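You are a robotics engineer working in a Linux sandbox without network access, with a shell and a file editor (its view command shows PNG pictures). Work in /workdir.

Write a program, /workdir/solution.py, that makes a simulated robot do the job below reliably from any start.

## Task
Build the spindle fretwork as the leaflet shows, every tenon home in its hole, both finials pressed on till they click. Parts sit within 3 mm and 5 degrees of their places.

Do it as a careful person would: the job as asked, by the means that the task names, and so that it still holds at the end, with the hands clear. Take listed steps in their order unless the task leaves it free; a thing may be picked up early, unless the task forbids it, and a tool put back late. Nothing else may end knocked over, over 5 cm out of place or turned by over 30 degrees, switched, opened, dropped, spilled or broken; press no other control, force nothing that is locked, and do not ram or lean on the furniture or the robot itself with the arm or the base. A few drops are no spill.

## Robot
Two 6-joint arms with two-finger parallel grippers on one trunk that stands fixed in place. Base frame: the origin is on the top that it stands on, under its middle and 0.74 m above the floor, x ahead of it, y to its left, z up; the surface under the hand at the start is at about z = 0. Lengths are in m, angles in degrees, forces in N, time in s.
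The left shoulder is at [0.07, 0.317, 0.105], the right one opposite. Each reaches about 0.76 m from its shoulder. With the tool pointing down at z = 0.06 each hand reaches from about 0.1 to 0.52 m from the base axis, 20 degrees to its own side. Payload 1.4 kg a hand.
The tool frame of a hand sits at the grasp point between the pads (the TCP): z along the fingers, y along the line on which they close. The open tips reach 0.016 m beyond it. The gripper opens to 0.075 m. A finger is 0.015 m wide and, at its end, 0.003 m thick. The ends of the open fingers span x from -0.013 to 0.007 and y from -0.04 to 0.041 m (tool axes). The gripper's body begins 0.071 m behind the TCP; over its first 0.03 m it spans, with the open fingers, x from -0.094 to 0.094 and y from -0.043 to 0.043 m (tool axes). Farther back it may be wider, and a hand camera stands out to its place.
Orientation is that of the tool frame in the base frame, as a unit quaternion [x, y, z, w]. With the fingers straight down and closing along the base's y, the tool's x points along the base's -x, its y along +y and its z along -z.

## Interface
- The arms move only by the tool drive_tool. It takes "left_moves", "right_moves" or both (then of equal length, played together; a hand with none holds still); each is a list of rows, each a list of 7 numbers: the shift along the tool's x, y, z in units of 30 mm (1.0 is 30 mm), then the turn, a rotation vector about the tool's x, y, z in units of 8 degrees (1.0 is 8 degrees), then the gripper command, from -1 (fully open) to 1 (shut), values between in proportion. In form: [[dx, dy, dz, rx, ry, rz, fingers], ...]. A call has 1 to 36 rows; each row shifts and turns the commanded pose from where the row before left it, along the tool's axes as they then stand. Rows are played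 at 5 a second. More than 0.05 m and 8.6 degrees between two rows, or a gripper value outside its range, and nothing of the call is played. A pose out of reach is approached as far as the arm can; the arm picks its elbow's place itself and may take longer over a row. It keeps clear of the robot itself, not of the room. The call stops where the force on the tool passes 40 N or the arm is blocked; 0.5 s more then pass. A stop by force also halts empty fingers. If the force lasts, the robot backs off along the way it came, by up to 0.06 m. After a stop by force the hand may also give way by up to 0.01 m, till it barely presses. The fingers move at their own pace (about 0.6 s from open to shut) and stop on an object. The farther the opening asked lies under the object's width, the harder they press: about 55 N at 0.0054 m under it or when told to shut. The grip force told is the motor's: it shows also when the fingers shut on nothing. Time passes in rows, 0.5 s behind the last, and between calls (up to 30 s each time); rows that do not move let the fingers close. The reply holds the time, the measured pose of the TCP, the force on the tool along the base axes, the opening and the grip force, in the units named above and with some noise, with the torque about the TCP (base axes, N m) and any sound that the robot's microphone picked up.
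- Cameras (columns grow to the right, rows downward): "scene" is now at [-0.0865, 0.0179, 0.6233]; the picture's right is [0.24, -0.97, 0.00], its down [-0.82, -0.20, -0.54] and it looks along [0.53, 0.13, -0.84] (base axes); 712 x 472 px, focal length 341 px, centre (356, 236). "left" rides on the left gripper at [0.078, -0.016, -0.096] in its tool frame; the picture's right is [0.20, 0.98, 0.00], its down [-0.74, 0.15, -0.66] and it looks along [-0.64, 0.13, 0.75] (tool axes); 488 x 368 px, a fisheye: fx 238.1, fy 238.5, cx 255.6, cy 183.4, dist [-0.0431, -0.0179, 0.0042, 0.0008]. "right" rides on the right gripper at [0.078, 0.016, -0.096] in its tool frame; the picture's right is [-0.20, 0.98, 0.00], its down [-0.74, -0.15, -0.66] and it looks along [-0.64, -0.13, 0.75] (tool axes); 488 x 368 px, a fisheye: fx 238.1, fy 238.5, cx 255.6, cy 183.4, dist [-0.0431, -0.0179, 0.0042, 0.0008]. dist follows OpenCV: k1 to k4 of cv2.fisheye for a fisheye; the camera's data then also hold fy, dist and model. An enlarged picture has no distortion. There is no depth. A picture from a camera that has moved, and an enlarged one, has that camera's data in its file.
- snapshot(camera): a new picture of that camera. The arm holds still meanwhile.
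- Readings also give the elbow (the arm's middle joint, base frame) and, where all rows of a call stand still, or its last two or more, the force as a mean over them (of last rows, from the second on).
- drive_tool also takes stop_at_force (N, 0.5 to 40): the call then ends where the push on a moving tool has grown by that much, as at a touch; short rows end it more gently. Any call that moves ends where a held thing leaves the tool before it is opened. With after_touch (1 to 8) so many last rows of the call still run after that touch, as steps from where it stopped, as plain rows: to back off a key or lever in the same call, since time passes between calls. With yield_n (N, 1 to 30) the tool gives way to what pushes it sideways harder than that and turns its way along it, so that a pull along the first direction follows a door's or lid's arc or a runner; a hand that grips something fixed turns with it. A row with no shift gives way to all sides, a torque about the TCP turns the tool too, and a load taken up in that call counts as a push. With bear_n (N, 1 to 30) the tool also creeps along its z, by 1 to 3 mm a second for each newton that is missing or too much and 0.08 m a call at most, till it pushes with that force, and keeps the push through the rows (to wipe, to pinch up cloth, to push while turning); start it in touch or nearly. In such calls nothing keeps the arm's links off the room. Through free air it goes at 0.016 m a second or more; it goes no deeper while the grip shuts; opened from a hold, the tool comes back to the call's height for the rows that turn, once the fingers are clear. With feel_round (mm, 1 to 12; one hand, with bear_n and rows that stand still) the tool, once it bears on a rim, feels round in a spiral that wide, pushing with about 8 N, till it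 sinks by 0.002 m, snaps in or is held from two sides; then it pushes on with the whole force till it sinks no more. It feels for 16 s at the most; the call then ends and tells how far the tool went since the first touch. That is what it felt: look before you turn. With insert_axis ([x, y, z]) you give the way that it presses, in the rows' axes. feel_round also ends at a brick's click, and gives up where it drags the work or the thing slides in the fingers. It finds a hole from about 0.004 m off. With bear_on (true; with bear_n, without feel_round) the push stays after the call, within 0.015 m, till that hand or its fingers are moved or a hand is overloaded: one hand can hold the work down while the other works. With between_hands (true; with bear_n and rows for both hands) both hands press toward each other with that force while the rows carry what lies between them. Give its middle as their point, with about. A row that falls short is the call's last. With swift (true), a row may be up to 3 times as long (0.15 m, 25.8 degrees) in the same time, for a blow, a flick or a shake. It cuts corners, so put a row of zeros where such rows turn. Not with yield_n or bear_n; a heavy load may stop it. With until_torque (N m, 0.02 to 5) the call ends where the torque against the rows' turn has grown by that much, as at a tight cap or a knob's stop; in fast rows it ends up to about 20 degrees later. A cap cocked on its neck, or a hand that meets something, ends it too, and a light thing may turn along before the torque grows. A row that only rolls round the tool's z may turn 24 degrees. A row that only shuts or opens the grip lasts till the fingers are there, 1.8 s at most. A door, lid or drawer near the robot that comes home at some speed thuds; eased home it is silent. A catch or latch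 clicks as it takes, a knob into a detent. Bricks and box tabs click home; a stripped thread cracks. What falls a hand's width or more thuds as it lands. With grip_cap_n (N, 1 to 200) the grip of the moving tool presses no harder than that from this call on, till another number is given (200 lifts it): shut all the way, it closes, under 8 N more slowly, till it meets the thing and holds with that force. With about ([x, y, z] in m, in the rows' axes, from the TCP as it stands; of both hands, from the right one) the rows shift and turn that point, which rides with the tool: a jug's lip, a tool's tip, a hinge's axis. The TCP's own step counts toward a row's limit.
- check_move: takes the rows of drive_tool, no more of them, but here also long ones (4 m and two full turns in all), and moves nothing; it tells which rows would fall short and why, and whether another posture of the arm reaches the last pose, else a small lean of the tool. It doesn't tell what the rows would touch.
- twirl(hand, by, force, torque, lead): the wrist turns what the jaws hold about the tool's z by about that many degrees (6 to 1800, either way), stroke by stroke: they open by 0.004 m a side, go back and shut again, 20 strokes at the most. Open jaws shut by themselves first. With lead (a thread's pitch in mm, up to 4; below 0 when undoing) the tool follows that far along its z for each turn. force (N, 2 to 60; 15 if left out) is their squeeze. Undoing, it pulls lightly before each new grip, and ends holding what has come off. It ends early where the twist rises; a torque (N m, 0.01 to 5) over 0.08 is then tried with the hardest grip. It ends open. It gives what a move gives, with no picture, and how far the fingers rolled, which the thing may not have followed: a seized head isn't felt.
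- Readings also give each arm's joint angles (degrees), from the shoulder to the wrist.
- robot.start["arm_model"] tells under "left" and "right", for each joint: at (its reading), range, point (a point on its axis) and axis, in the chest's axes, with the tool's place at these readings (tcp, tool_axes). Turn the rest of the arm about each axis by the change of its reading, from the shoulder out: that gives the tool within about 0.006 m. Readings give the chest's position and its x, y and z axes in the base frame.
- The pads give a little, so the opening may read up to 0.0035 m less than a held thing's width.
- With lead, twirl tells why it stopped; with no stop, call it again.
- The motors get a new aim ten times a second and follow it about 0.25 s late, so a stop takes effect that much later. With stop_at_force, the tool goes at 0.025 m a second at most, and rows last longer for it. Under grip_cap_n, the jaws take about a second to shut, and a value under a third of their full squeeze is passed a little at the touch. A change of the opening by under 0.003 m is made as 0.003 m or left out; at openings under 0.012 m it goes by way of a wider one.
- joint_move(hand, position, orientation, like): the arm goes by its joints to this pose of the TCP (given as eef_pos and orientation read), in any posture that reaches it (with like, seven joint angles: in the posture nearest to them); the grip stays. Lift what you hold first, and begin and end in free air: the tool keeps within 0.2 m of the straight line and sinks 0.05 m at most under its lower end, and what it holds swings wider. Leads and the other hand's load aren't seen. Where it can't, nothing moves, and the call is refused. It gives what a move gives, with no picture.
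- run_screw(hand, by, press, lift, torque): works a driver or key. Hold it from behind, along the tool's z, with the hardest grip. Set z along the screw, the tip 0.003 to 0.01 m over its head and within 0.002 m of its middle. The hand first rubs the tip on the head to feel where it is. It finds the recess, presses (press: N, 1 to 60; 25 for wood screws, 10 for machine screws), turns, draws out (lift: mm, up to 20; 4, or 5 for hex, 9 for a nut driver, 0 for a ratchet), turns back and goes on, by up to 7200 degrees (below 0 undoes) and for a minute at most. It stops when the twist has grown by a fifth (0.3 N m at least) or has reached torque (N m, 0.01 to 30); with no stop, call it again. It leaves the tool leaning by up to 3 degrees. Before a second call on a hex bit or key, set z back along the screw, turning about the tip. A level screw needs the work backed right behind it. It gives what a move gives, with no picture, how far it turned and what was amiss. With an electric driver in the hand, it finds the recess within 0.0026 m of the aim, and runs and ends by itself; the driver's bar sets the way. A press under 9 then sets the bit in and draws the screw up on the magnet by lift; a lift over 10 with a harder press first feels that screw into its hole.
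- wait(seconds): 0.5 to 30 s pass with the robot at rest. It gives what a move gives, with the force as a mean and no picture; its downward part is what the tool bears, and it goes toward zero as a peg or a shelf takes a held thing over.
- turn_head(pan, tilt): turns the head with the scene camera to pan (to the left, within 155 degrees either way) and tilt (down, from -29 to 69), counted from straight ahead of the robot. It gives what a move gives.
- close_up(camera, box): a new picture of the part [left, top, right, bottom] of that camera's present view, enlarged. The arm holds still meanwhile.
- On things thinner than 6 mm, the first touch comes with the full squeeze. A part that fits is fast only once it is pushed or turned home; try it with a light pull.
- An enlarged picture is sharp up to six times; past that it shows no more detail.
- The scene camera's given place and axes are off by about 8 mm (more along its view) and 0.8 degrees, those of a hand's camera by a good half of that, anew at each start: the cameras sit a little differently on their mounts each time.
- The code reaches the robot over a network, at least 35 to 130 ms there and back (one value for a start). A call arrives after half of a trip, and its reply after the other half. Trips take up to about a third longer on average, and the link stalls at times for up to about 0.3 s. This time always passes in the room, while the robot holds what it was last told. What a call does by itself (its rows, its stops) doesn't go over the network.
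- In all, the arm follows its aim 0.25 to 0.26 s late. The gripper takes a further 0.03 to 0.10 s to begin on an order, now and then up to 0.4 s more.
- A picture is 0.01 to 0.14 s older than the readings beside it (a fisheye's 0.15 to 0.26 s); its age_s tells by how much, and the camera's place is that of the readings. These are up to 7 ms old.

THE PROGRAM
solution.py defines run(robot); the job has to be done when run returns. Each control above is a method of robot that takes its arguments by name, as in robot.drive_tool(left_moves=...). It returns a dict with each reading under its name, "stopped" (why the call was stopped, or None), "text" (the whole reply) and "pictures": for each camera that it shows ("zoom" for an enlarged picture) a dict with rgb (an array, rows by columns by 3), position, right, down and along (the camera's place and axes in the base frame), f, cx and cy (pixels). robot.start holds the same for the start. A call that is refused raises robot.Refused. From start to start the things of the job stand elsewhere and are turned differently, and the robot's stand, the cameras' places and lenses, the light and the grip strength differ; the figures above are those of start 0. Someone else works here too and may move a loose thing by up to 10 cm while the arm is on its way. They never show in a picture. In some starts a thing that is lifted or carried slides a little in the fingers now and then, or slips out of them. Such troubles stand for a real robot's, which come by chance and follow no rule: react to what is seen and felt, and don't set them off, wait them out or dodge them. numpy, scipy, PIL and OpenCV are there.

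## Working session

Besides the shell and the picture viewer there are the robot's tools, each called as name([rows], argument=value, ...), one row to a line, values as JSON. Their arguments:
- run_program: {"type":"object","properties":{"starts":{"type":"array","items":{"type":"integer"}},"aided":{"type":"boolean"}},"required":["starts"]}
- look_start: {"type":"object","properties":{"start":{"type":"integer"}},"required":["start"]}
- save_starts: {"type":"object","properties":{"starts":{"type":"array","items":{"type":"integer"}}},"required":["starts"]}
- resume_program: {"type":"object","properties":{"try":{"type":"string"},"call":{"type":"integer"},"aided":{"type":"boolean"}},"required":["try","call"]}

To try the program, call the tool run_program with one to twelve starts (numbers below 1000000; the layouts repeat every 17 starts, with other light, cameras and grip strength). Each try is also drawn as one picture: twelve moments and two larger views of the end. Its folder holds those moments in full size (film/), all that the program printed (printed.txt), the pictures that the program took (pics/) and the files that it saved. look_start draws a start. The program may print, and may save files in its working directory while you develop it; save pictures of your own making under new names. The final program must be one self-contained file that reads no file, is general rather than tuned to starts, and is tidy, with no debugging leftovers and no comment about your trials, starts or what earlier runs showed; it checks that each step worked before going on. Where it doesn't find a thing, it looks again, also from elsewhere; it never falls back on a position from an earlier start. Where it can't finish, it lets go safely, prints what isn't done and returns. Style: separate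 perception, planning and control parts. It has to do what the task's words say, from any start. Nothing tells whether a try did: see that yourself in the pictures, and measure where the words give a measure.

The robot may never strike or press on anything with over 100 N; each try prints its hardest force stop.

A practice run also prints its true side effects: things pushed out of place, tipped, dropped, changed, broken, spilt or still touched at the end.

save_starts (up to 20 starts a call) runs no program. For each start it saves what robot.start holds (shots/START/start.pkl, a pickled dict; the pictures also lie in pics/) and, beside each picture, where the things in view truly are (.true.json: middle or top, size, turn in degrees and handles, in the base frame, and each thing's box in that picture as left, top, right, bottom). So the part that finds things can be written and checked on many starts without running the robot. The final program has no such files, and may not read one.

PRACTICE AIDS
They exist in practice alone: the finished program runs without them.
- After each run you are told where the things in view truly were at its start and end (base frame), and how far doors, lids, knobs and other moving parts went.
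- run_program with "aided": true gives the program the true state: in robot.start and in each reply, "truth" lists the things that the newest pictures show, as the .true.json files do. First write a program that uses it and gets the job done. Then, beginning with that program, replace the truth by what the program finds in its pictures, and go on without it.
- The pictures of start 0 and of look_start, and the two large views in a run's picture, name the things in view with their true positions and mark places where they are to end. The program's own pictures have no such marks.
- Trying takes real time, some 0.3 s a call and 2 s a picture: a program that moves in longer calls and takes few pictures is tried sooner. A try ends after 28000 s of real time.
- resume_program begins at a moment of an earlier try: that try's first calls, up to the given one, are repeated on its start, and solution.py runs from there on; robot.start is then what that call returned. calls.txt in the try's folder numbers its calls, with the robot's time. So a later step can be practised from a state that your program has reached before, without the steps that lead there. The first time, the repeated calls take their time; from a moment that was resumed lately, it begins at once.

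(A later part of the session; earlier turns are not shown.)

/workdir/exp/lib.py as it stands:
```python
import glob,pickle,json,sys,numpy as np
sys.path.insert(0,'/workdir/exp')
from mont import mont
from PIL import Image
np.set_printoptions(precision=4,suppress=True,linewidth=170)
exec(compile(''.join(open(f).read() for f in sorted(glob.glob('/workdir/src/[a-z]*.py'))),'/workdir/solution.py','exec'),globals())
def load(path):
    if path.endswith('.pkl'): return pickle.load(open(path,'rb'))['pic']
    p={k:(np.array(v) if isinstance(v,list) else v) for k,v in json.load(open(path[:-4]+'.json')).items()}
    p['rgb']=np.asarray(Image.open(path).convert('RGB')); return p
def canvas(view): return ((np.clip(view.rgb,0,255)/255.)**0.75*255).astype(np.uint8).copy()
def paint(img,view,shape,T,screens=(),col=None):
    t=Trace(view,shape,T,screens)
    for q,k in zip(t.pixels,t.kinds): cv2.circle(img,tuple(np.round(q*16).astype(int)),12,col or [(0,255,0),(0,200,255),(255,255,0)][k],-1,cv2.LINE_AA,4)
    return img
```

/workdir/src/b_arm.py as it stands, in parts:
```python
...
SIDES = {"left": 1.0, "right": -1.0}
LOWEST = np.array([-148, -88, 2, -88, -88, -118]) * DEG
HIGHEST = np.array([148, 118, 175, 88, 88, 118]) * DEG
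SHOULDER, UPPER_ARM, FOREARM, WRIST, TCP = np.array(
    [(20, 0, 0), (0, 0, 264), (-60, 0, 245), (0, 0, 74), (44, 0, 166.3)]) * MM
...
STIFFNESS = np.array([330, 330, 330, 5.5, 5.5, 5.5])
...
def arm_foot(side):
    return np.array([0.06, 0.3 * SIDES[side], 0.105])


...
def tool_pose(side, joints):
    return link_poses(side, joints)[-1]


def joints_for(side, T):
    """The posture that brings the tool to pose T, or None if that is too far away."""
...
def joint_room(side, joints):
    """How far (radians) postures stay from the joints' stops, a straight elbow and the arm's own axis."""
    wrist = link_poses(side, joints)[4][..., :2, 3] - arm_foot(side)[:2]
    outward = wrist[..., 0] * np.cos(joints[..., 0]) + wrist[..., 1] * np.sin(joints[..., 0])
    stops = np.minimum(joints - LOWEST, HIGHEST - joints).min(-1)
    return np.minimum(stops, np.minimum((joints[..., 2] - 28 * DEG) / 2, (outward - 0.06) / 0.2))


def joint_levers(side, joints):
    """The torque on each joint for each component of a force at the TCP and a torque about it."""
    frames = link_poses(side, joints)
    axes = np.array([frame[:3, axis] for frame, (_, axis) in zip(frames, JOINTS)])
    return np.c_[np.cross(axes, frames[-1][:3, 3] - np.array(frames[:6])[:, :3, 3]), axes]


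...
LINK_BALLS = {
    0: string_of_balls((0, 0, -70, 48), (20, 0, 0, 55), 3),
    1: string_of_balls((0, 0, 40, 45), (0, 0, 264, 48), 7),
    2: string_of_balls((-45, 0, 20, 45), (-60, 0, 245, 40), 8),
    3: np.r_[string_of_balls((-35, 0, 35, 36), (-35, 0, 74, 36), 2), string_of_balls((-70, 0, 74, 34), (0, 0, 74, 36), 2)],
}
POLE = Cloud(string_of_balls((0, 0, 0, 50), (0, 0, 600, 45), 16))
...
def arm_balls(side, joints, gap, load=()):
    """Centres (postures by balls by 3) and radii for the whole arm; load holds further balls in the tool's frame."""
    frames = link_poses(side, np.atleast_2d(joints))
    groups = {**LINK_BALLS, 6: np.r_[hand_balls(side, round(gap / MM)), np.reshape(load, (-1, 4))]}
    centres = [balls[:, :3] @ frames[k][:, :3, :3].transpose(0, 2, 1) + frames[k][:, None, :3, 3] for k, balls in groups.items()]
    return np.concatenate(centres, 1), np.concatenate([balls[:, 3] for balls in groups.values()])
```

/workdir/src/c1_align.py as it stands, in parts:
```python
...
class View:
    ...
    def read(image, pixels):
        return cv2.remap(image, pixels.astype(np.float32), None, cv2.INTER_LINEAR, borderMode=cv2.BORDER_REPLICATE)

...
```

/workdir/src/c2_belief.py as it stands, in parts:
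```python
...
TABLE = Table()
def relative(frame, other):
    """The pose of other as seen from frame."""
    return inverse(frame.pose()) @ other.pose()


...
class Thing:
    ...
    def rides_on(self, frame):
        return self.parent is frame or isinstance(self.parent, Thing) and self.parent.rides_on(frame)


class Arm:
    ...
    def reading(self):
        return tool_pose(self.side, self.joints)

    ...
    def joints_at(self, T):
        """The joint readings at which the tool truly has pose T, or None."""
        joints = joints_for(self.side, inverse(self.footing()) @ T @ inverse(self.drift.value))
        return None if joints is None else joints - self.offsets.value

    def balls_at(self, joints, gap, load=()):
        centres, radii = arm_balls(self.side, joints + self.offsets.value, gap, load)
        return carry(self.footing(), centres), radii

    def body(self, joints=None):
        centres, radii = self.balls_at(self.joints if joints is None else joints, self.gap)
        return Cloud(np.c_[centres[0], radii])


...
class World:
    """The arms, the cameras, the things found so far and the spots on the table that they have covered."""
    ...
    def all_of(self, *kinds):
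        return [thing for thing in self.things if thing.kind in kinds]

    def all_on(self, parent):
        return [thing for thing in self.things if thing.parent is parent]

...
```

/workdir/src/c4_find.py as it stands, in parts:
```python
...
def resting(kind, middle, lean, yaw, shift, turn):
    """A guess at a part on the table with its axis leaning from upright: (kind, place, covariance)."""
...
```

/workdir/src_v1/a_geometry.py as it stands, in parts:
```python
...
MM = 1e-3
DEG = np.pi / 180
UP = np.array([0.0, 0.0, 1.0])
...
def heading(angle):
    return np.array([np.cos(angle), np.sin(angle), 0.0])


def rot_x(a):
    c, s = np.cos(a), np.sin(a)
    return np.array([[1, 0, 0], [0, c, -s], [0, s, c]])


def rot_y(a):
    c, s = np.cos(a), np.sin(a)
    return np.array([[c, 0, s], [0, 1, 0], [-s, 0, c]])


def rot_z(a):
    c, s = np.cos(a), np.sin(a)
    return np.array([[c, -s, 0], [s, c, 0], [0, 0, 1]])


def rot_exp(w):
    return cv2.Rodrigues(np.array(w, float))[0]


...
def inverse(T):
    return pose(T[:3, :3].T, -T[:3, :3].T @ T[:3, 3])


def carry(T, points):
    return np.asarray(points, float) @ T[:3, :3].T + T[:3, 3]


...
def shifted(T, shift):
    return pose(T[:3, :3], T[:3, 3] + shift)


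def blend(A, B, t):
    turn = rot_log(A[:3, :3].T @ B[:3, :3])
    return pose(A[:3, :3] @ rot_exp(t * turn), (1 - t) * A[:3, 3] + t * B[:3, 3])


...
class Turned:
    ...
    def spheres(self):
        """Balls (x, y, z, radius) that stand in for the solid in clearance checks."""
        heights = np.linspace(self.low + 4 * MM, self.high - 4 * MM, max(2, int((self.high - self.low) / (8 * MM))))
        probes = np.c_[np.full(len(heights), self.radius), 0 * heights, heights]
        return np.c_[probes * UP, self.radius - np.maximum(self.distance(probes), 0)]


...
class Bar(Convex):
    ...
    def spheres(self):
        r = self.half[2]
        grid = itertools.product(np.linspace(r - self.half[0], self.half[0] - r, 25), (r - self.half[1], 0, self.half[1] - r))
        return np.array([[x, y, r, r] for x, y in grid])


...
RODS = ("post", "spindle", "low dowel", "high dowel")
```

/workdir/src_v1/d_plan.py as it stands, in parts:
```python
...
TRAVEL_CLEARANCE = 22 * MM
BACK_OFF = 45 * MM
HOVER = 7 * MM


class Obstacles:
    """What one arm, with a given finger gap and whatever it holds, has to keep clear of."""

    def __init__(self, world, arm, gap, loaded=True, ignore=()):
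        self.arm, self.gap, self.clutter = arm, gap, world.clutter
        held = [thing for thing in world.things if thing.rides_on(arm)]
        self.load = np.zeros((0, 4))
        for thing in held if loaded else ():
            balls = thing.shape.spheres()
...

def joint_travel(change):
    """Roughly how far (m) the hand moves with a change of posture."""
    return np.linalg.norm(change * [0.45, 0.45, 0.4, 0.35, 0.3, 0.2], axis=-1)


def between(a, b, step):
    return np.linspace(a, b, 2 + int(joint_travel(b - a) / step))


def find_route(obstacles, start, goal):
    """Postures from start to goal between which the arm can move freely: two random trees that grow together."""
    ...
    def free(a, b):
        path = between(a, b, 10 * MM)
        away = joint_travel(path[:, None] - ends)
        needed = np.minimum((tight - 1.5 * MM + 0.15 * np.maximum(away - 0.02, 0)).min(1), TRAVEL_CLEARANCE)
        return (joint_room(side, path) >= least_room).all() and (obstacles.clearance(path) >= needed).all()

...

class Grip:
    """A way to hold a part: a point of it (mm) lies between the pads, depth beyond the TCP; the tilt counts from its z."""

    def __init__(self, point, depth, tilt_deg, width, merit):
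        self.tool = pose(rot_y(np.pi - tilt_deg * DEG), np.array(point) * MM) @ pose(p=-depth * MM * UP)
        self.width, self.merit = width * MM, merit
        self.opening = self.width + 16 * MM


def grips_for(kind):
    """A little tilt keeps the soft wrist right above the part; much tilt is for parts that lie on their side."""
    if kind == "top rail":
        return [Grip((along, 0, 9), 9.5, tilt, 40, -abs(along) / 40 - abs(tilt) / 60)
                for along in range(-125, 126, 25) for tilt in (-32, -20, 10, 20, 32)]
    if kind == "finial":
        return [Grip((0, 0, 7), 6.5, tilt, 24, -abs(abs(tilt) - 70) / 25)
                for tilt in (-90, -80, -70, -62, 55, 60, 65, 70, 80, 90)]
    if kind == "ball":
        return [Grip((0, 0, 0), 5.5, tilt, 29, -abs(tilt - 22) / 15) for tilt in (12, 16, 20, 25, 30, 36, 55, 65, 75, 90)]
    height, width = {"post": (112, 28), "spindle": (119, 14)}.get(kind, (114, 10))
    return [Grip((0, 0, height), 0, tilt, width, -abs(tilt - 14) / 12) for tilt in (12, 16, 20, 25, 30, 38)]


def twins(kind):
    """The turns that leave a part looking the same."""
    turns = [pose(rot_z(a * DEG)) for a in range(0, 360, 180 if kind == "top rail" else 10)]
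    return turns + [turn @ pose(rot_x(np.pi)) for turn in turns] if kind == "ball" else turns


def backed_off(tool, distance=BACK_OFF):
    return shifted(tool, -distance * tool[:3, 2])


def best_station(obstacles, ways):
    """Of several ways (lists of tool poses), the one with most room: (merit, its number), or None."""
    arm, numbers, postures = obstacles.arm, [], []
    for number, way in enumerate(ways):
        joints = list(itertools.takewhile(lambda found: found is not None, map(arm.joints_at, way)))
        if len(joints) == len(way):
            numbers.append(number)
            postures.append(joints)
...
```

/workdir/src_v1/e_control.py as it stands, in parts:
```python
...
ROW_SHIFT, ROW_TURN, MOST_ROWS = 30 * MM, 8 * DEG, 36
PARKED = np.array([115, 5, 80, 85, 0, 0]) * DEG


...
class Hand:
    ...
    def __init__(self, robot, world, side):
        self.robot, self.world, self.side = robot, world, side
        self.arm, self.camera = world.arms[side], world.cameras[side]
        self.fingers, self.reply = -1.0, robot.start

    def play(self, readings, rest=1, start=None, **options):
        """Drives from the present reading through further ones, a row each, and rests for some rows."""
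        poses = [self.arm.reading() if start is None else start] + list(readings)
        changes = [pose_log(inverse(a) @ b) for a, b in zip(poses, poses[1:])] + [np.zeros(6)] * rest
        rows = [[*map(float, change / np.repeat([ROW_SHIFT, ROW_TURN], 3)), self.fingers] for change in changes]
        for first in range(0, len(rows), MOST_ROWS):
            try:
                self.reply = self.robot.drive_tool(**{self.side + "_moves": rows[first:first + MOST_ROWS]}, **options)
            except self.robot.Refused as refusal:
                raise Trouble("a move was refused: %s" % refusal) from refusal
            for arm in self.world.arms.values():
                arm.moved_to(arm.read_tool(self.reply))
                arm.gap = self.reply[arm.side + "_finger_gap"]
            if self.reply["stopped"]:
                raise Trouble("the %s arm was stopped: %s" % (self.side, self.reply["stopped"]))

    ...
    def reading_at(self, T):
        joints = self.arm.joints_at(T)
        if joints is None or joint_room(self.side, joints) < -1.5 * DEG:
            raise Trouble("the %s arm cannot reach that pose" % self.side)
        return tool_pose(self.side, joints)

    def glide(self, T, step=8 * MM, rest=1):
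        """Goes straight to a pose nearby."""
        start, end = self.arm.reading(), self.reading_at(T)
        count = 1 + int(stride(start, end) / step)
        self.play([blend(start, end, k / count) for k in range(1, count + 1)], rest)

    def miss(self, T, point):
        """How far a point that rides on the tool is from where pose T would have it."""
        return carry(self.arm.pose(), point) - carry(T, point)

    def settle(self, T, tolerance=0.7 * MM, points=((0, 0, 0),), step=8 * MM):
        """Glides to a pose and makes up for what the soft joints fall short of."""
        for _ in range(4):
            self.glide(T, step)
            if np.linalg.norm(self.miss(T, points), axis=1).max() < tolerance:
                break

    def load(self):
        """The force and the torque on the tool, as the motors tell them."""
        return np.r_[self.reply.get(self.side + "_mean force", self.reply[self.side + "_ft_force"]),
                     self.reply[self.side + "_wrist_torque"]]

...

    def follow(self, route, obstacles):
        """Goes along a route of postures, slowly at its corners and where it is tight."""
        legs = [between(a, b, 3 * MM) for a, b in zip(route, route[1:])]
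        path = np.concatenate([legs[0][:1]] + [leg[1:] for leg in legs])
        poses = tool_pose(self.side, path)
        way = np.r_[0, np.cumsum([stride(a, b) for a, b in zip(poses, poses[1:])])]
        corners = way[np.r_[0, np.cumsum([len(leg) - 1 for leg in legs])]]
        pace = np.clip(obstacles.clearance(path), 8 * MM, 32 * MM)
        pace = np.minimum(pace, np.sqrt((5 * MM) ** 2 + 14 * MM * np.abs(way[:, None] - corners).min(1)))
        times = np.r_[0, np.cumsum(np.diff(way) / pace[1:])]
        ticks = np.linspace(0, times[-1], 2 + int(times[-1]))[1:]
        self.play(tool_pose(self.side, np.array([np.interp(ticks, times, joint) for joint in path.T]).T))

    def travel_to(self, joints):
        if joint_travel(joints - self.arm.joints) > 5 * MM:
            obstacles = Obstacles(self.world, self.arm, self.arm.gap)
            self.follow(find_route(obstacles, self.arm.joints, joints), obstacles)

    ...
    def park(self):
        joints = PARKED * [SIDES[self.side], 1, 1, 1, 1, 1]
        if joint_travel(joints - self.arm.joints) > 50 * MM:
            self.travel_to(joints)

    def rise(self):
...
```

```bash
cd /workdir; python3 - <<'E'
s=open('src/d_plan.py').read()
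a=s.index('class Obstacles:'); b=s.index('def joint_travel')
s=s[:a]+'''class Fence:
    """The space known to be free of other things: over the kit, widening upward, and high up round the arms' feet."""

    CEILING = 0.63
    DISCS = np.array([(x, y * sign) for x, y in ((0.06, 0.3), (-0.14, 0.38)) for sign in (-1, 1)])

    def __init__(self, ground):
        feet = [arm_foot(side)[:2] for side in SIDES]
        self.sides = ConvexHull(np.array(ground + feet)).equations if ground else None

    def distance(self, points):
        """How far inside the points are."""
        flat, z = points[:, :2], points[:, 2]
        inside = np.minimum(0.27 - cdist(flat, self.DISCS).min(1), z - 0.2)
        if self.sides is not None:
            inside = np.maximum(inside, 15 * MM + 0.3 * z - (flat @ self.sides[:, :2].T + self.sides[:, 2]).max(1))
        return np.minimum(inside, self.CEILING - z)


class Obstacles:
    """What one arm, with a given finger gap and whatever it holds, has to keep clear of."""

    def __init__(self, world, arm, gap, loaded=True, ignore=()):
        self.arm, self.gap, self.fence = arm, gap, Fence(world.ground)
        held = [thing for thing in world.things if thing.rides_on(arm)]
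        self.load = np.zeros((0, 4))
        for thing in held if loaded else ():
            balls = thing.shape.spheres()
            self.load = np.r_[self.load, np.c_[carry(relative(arm, thing), balls[:, :3]), balls[:, 3]]]
        self.solids = [(thing.shape, thing.pose()) for thing in world.things if thing not in held and thing not in ignore]
        self.solids += [(other.body(PARKED[side]), np.eye(4)) for side, other in world.arms.items() if other is not arm]
        self.solids.append((POLE, np.eye(4)))

    def add(self, shape, T):
        self.solids.append((shape, T))
        return self

    def clearance(self, joints, table_factor=1.0):
        """For each posture, the least distance to anything (up to 40 mm) and how far the arm is inside the fence."""
        centres, radii = self.arm.balls_at(joints, self.gap, self.load)
        trunk = len(LINK_BALLS[0]) + len(LINK_BALLS[1])
        hand = trunk + len(LINK_BALLS[2]) + len(LINK_BALLS[3])
        own = np.linalg.norm(centres[:, hand::3, None] - centres[:, None, :trunk], axis=3) - radii[hand::3, None] - radii[:trunk]
        fenced = self.fence.distance(centres[:, trunk:].reshape(-1, 3)).reshape(len(centres), -1) - radii[trunk:]
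        centres, radii = centres[:, len(LINK_BALLS[0]) + 2:], radii[len(LINK_BALLS[0]) + 2:]
        points, radii = centres.reshape(-1, 3), np.tile(radii, len(centres))
        room = np.minimum(table_factor * (points[:, 2] - radii), 40 * MM)
        for shape, T in self.solids:
            near = ((points - carry(T, shape.middle)) ** 2).sum(1) < (shape.reach + radii + 40 * MM) ** 2
            if near.any():
                room[near] = np.minimum(room[near], shape.distance(carry(inverse(T), points[near])) - radii[near])
        return np.array([np.minimum(room.reshape(len(centres), -1).min(1), own.min((1, 2)) + 5 * MM), fenced.min(1)])


'''+s[b:]
s=s.replace('''        needed = np.minimum((tight - 1.5 * MM + 0.15 * np.maximum(away - 0.02, 0)).min(1), TRAVEL_CLEARANCE)
''','''        needed = (tight[:, None] - [[[1.5 * MM]], [[5 * MM]]] + 0.15 * np.maximum(away - 0.02, 0)).min(2)
        needed = np.minimum(needed, [[TRAVEL_CLEARANCE], [0]])
''')
a=s.index('class Grip:')
s=s[:a]+'''class Grip:
    """A way to hold a part: a point of it (mm) lies between the pads, depth beyond the TCP; the tilt counts from its z."""

    def __init__(self, point, depth, tilt_deg, width, merit, pinch=True):
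        self.tool = pose(rot_y(np.pi - tilt_deg * DEG), np.array(point) * MM) @ pose(p=-depth * MM * UP)
        self.depth, self.width, self.merit, self.pinch = depth * MM, width * MM, merit, pinch
        self.opening = self.width + 16 * MM


def grips_for(kind):
    """A little tilt keeps the soft wrist right above the part; much tilt is for parts that lie on their side."""
    if kind == "top rail":
        return [Grip((along, 0, 9), 9.5, tilt, 40, -abs(along) / 40 - abs(tilt) / 60)
                for along in range(-125, 126, 25) for tilt in (-32, -20, 10, 20, 32)]
    steep = (55, 62, 70, 80, 90, -90, -80, -70)
    if kind == "finial":
        return [Grip((0, 0, 7), 6.5, tilt, 24, -abs(abs(tilt) - 70) / 25) for tilt in steep]
    if kind == "ball":
        return [Grip((0, 0, 0), 5.5, tilt, 29, -abs(tilt - 22) / 15) for tilt in (12, 16, 20, 25, 30, 36, 45, *steep[:5])]
    height, width = {"post": (112, 28), "spindle": (119, 14)}.get(kind, (114, 10))
    return ([Grip((0, 0, height), 0, tilt, width, -abs(tilt - 14) / 12) for tilt in (12, 16, 20, 25, 30, 38)]
            + [Grip((0, 0, height), 5 if kind == "post" else 11, tilt, width, -3 - abs(tilt) / 30) for tilt in steep])


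def presses_for(kind):
    """Ways to bear on a part that is already on its seat; a ball is pushed by the finger tips astride its dowel."""
    if kind == "ball":
        return [Grip((0, 0, 12.5), 16, tilt, 13, -tilt / 10, pinch=False) for tilt in (16, 22, 26, 30, 34, 38, 44)]
    if kind == "finial":
        return [Grip((0, 0, 22), 0, tilt, 24, -abs(tilt - 11) / 4) for tilt in (9, 11, 13, 15, 17, 20, 24)]
    return [grip for grip in grips_for(kind) if grip.tool[2, 2] < -0.8]


def twins(kind):
    """The turns that leave a part looking the same."""
    turns = [pose(rot_z(a * DEG)) for a in range(0, 360, 180 if kind == "top rail" else 10)]
    return turns + [turn @ pose(rot_x(np.pi)) for turn in turns] if kind == "ball" else turns


def backed_off(tool, distance=BACK_OFF):
    return shifted(tool, -distance * tool[:3, 2])


def approach(tool):
    return [tool, backed_off(tool, BACK_OFF / 2), backed_off(tool)]


def best_station(obstacles, ways):
    """Of several ways (lists of tool poses), the one with most room: (merit, its number), or None."""
    arm, numbers, postures = obstacles.arm, [], []
    for number, way in enumerate(ways):
        joints = list(itertools.takewhile(lambda found: found is not None, map(arm.joints_at, way)))
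        if len(joints) == len(way):
            numbers.append(number)
            postures.append(joints)
    if not numbers:
        return None
    postures = np.array(postures)
    room = joint_room(arm.side, postures).min(1)
    usable = room > 1 * DEG
    if not usable.any():
        return None
    numbers, postures, room = np.array(numbers)[usable], postures[usable], room[usable]
    clearance, fenced = obstacles.clearance(postures.reshape(-1, 6), 4.0).reshape(2, len(postures), -1).min(2)
    merit = (-6 * np.exp(-clearance / (4 * MM)) - 2 * np.exp(-room / (3 * DEG)) + np.minimum(fenced, 0) / (15 * MM)
             - (postures[:, 0, 4] / (45 * DEG)) ** 2 - 0.4 * (postures[:, 0, 5] / (90 * DEG)) ** 2)
    merit[clearance < 1.5 * MM] = -np.inf
    return (merit.max(), numbers[merit.argmax()]) if np.isfinite(merit.max()) else None


class Seat:
    """Where a part belongs: a place on its base, entered from above over the stroke (mm) and let go of at the slack."""

    def __init__(self, name, kind, base, place, stroke, slack=0.0):
        self.name, self.kind, self.base, self.place = name, kind, base, place
        self.stroke, self.slack, self.unknowns = stroke * MM, slack * MM, base.unknowns

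    def pose(self):
        return self.base.pose() @ self.place


class Plan:
    """One arm's way to go about a part: the grip and the tool's pose in the part's frame."""

    def __init__(self, arm, grip, tool, merit):
        self.arm, self.grip, self.tool, self.merit = arm, grip, tool, merit


def best_plan(plans):
    return max(filter(None, plans), key=lambda plan: plan.merit, default=None)


def plan_taking(world, arm, part, start, grip):
    """The best way to take up a part that lies at the pose start with this grip, or None."""
    tools = [turn @ grip.tool for turn in twins(part.kind) if (start @ turn @ grip.tool)[2, 2] < -0.3]
    obstacles = Obstacles(world, arm, grip.opening, loaded=False, ignore=[part]).add(part.shape, start)
    best = best_station(obstacles, [approach(start @ tool) for tool in tools])
    return best and Plan(arm, grip, tools[best[1]], best[0])


def plan_leaving(world, arm, part, seat, grip, tool):
    """The best way to seat a part that is held like that (the tool's pose in the part's frame), or None."""
    released = shifted(seat.pose(), seat.slack * UP)
    tools, ways = [], []
    for turned in (turn @ tool for turn in twins(part.kind)):
        hover = arm.joints_at(shifted(seat.pose() @ turned, (seat.stroke + HOVER) * UP))
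        if hover is not None and joint_room(arm.side, hover) > 2 * DEG:
            tools.append(turned)
            ways.append(approach(released @ turned))
    obstacles = Obstacles(world, arm, grip.opening, loaded=False, ignore=[part]).add(part.shape, released)
    best = best_station(obstacles, ways)
    return best and Plan(arm, grip, tools[best[1]], best[0])


def plan_transfer(world, arm, part, start, seat):
    """The best way for this arm to take a part from the pose start so that it can bring it to the seat, or None."""
    plans = []
    for grip in grips_for(part.kind):
        take = plan_taking(world, arm, part, start, grip)
        leave = take and plan_leaving(world, arm, part, seat, grip, grip.tool)
        if leave:
            plans.append(Plan(arm, grip, take.tool, grip.merit + take.merit + leave.merit))
    return best_plan(plans)


def plan_pressing(world, arm, part, seat):
    """The best way for this arm to press a part from where it is down into its seat, or None."""
    plans, obstacles = [], functools.partial(Obstacles, world, arm, ignore=[part])
    start = shifted(seat.pose(), max(relative(seat, part)[2, 3], 0) * UP)
    for grip in presses_for(part.kind):
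        tools = [turn @ grip.tool for turn in twins(part.kind) if turn[2, 2] > 0]
        ways = [[seat.pose() @ tool, blend(seat.pose(), start, 0.5) @ tool, start @ tool, backed_off(start @ tool, STEP_BACK)]
                for tool in tools]
        best = best_station(obstacles(grip.opening if grip.pinch else grip.width + 6 * MM), ways)
        if best:
            plans.append(Plan(arm, grip, tools[best[1]], grip.merit + best[0]))
    return best_plan(plans)


def rests_for(world, part):
    """Seats in which a part can be put aside: free holes of the racks for a rod, free spots on the table for any."""
    seats = [Seat("a rack", part.kind, rack, pose(p=hole), 19) for rack in world.all_of("rack") for hole in rack.shape.holes
             if part.kind in RODS and all(np.linalg.norm(rod.place.value[:3, 3] - hole) > 10 * MM for rod in world.all_on(rack))]
    others = [thing for thing in world.things if thing is not part and thing.parent is TABLE]
    fence, balls = Fence(world.ground), part.shape.spheres()
    for spot, yaw in itertools.product(WORK_AREA[8::16, ::16].reshape(-1, 3), range(0, 1 if part.kind == "ball" else 360, 45)):
        if part.kind == "top rail":
            T = pose(rot_z(yaw * DEG), spot)
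        else:
            T = resting(part.kind, spot, 0 if part.kind == "ball" else 90 * DEG, yaw * DEG, 0, 0)[1]
        points = carry(T, balls[:, :3])
        room = min([fence.distance(points).min() - 10 * MM, POLE.distance(points).min() - 30 * MM]
                   + [np.linalg.norm(points - arm_foot(side) * [1, 1, 0], axis=1).min() - 0.08 for side in SIDES]
                   + [thing.shape.distance(carry(inverse(thing.pose()), points)).min() for thing in others])
        if room > balls[:, 3].max() + 22 * MM:
            seats.append(Seat("the table", part.kind, TABLE, T, 12))
    return seats


def plan_relay(world, part, seat, tries=60):
    """Where to put a part down on the way so that it can be taken anew for its seat: (first plan, rest), or None."""
    rests, choices = rests_for(world, part), []
    np.random.default_rng(0).shuffle(rests)
    rests.sort(key=lambda rest: np.linalg.norm(rest.pose()[:2, 3] - seat.pose()[:2, 3]) // 0.2 - (rest.base is not TABLE))
    for rest in rests[:tries]:
        second = best_plan(plan_transfer(world, arm, part, rest.pose(), seat) for arm in world.arms.values())
        first = second and best_plan(plan_transfer(world, arm, part, part.pose(), rest) for arm in world.arms.values())
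        if first:
            choices.append((first.merit + 2 * second.merit, first, rest))
        if len(choices) == 6:
            break
    return max(choices, key=lambda choice: choice[0])[1:] if choices else None


def plan_viewpoint(world, arm, target, swing_deg, tilt_deg, distance, lowest=0.24):
    """A posture, as near to the wish as can be, in which the hand's camera sees the target ahead of the fingers."""
    eye, outward = world.cameras[arm.side].mount.value[:3, 3], target - arm_foot(arm.side)
    obstacles, choices = Obstacles(world, arm, arm.gap), []
    for swing, tilt, away, aside in itertools.product(range(-75, 76, 15), range(15, 66, 10), np.arange(0.2, 0.6, 0.05), (0, 18)):
        R = rot_z(np.arctan2(outward[1], outward[0]) + swing * DEG) @ rot_y(np.pi - tilt * DEG)
        tool = pose(R, target - R @ (eye + away * rot_y(-(aside + 4) * DEG)[:, 2]))
        joints = arm.joints_at(tool) if tool[2, 3] >= lowest else None
        if joints is not None and joint_room(arm.side, joints) > 3 * DEG:
            wish = np.array([(swing - swing_deg) / 20, (tilt - tilt_deg) / 20, (away - distance) / 0.08, 1 - aside / 18])
            choices.append((wish @ wish, joints))
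    for _, joints in sorted(choices, key=lambda choice: choice[0]):
        if (obstacles.clearance(joints)[:, 0] > (35 * MM, 0)).all():
            return joints
    return None
'''
s=s.replace('HOVER = 7 * MM','STEP_BACK = 25 * MM\nHOVER = 7 * MM')
open('src/d_plan.py','w').write(s)

s=open('src/e_control.py').read()
s=s.replace('PARKED = np.array([115, 5, 80, 85, 0, 0]) * DEG\n','WRIST_JOINTS = np.array([0, 0, 0, 1, 1, 1])\nFAINT_FORCE = 3.0\n')
s=s.replace('''        self.fingers, self.reply = -1.0, robot.start
''','''        self.fingers, self.reply, self.snaps = -1.0, robot.start, 0
''')
s=s.replace('''            if self.reply["stopped"]:
''','''            self.snaps += any(word in self.reply["text"].partition("heard")[2] for word in ("snap", "click"))
            if self.reply["stopped"]:
''')
a=s.index('    def settle('); b=s.index('    def follow(')
s=s[:a]+'''    def force(self):
        """The upward force on the tool, as the motors tell it."""
        return self.reply.get(self.side + "_mean force", self.reply[self.side + "_ft_force"])[2]

    def settle(self, T, tolerance=0.7 * MM, points=((0, 0, 0),), step=8 * MM):
        """Glides to a pose and makes up for what the soft joints fall short of, unless something is in the way."""
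        for _ in range(4):
            self.glide(T, step)
            if np.linalg.norm(self.miss(T, points), axis=1).max() < tolerance or self.force() > 7:
                break

    def give(self, point, force):
        """How far the joints yield to an upward force at a point of the tool."""
        lever = self.arm.reading()[:3, :3] @ point
        return joint_levers(self.side, self.arm.joints) @ np.r_[force * UP, np.cross(lever, force * UP)] / STIFFNESS

    def reaim(self, change, bent):
        """Changes what the joints aim at, which under load is not where they are: they are bent back by so much."""
        aim = self.arm.joints - bent
        poses = tool_pose(self.side, between(aim, np.clip(aim + change, LOWEST - 2 * DEG, HIGHEST + 2 * DEG), 3 * MM))
        self.play(poses[1:], 3, poses[0])

    def push(self, seated, point, end, firm, most):
        """Lowers a point of the tool toward a height above where the pose seated has it, and tells the height reached.

        It stops at a snap, at the force most, or near the end where the force is by firm above that of sliding.
        The wrist is aimed as far beyond its place as the load bends it back, so that the push stays upright."""
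        self.play([], rest=3)
        idle, snaps, height = self.force(), self.snaps, self.miss(seated, point)[2]
        step, force, drag, bent = 2.5 * MM, 0.0, 0.0, np.zeros(6)
        for _ in range(80):
            step = min(step, max(height - end + 1 * MM, 1.2 * MM))
            goal = joints_for(self.side, self.reading_at(shifted(seated, (height - step) * UP)))
            bend = self.give(point, force) * WRIST_JOINTS
            self.reaim(goal - self.arm.joints - (bend - bent), bent)
            bent, before, height = bend, height, self.miss(seated, point)[2]
            force = self.force() - idle if self.force() - idle > FAINT_FORCE else 0.0
            at_end = height < end + 2 * MM and force > drag + firm or height < end - 1.5 * MM - 0.2 * MM * force
            if at_end or force > most or self.snaps > snaps:
                break
            sliding = before - height > 0.6 * step
            drag = force if sliding and height > end + 3 * MM else drag
            step = min(1.5 * step, 8 * MM) if sliding else 1.2 * MM
        if force or bent.any():
            self.reaim(bent + self.give(point, force) * (1 - WRIST_JOINTS), bent)
        return height

'''+s[b:]
s=s.replace('pace = np.clip(obstacles.clearance(path), 8 * MM, 32 * MM)','pace = np.clip(obstacles.clearance(path)[0], 8 * MM, 32 * MM)')
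s=s.replace('''        joints = PARKED * [SIDES[self.side], 1, 1, 1, 1, 1]
        if joint_travel(joints - self.arm.joints) > 50 * MM:
            self.travel_to(joints)
''','''        if joint_travel(PARKED[self.side] - self.arm.joints) > 30 * MM:
            self.travel_to(PARKED[self.side])
''')
open('src/e_control.py','w').write(s)
E
cat > exp/k6.py <<'E'
from lib import *
import time
for s in (0,1,3,13):
    start=pickle.load(open(f'/workdir/shots/{s}/start.pkl','rb')); w=World(start)
    for side,arm in w.arms.items():
        T=arm.reading(); R=rot_exp(-heading(arm.joints[0]+np.pi/2)*30*DEG)@T[:3,:3]; q=joints_for(side,pose(R,[*T[:2,3],.27])); arm.joints=q
        ob=Obstacles(w,arm,.075); t=time.time(); print(s,side,q/DEG,ob.clearance(np.array([q,PARKED[side]])).ravel())
        r=find_route(ob,q,PARKED[side]); path=np.concatenate([between(a,b,.01) for a,b in zip(r,r[1:])]); c,rad=arm_balls(side,path,.075)
        sel=(np.abs(c[...,0]-.05)<.08)
        print('   n',len(r),'t %.1f'%(time.time()-t),'ymax near x=.05',(np.abs(c[...,1])+rad)[sel].max().round(3),'ymax',(np.abs(c[...,1])+rad).max().round(3),'xmin',(c[...,0]-rad).min().round(3),'zmin hand',(c[:,25:,2]-rad[25:]).min().round(3),'zmax',(c[...,2]+rad).max().round(3)); print(np.round(np.array(r)/DEG)[1:-1])
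E
cd exp; OMP_NUM_THREADS=1 python3 k6.py
```

```text
0 left [ 58.945  -17.8223  89.8738  77.6543  -0.1779  58.7163] [ 0.04    0.04   -0.0353  0.0234]
   n 4 t 0.1 ymax near x=.05 0.604 ymax 0.626 xmin -0.213 zmin hand 0.224 zmax 0.609
[[ 92. -23.  66.  85.   5.  25.]
 [114. -12.  67.  75.   2.   3.]]
0 right [ 0.1569  4.5884 67.6753 77.6209 -0.2288  0.2717] [ 0.04    0.04   -0.1182  0.0234]
   n 4 t 0.1 ymax near x=.05 0.602 ymax 0.625 xmin -0.213 zmin hand 0.224 zmax 0.609
[[ -90.  -19.   66.   82.   -9.  -28.]
 [-113.  -10.   83.   87.   -6.  -32.]]
1 left [-12.0777   4.2546  68.0634  77.8587   0.2717 -11.8481] [ 0.04    0.04   -0.1232  0.0234]
   n 4 t 0.2 ymax near x=.05 0.608 ymax 0.626 xmin -0.213 zmin hand 0.224 zmax 0.61
[[102. -16.  63.  84.   2.   3.]
 [113.  -8.  65.  85.  -1. -11.]]
1 right [ 0.2019  4.5288 67.7849 77.4561 -0.2281  0.3169] [ 0.04    0.04   -0.1183  0.0234]
   n 4 t 0.1 ymax near x=.05 0.602 ymax 0.625 xmin -0.213 zmin hand 0.224 zmax 0.609
[[ -90.  -20.   66.   82.   -9.  -28.]
 [-113.  -10.   83.   87.   -6.  -32.]]
3 left [-0.217   4.4235 67.9447 77.287   0.2275 -0.3323] [ 0.04    0.04   -0.1183  0.0234]
   n 3 t 0.2 ymax near x=.05 0.605 ymax 0.625 xmin -0.213 zmin hand 0.224 zmax 0.602
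[[105. -18.  67.  87.   2.  -3.]]
3 right [ 0.2171  4.4374 67.8851 77.4472 -0.2281  0.3321] [ 0.04    0.04   -0.1179  0.0234]
   n 4 t 0.2 ymax near x=.05 0.602 ymax 0.625 xmin -0.213 zmin hand 0.224 zmax 0.625
[[ -93.  -15.   62.   78.    2.   -6.]
 [-111.  -10.   53.   86.    3.  -10.]]
13 left [61.4285 -0.199  75.6291 74.734  -0.3021 61.5427] [ 0.04    0.04   -0.1216  0.0234]
   n 3 t 0.0 ymax near x=.05 0.673 ymax 0.673 xmin -0.213 zmin hand 0.224 zmax 0.631
[[115. -11.  57.  75.  -4.  16.]]
13 right [ 0.2381  4.6405 67.5299 77.9442 -0.2292 -0.2204] [ 0.04    0.04   -0.1178  0.0234]
   n 4 t 0.2 ymax near x=.05 0.602 ymax 0.625 xmin -0.213 zmin hand 0.224 zmax 0.625
[[ -93.  -15.   62.   79.    2.   -6.]
 [-111.  -10.   53.   86.    3.  -10.]]
```

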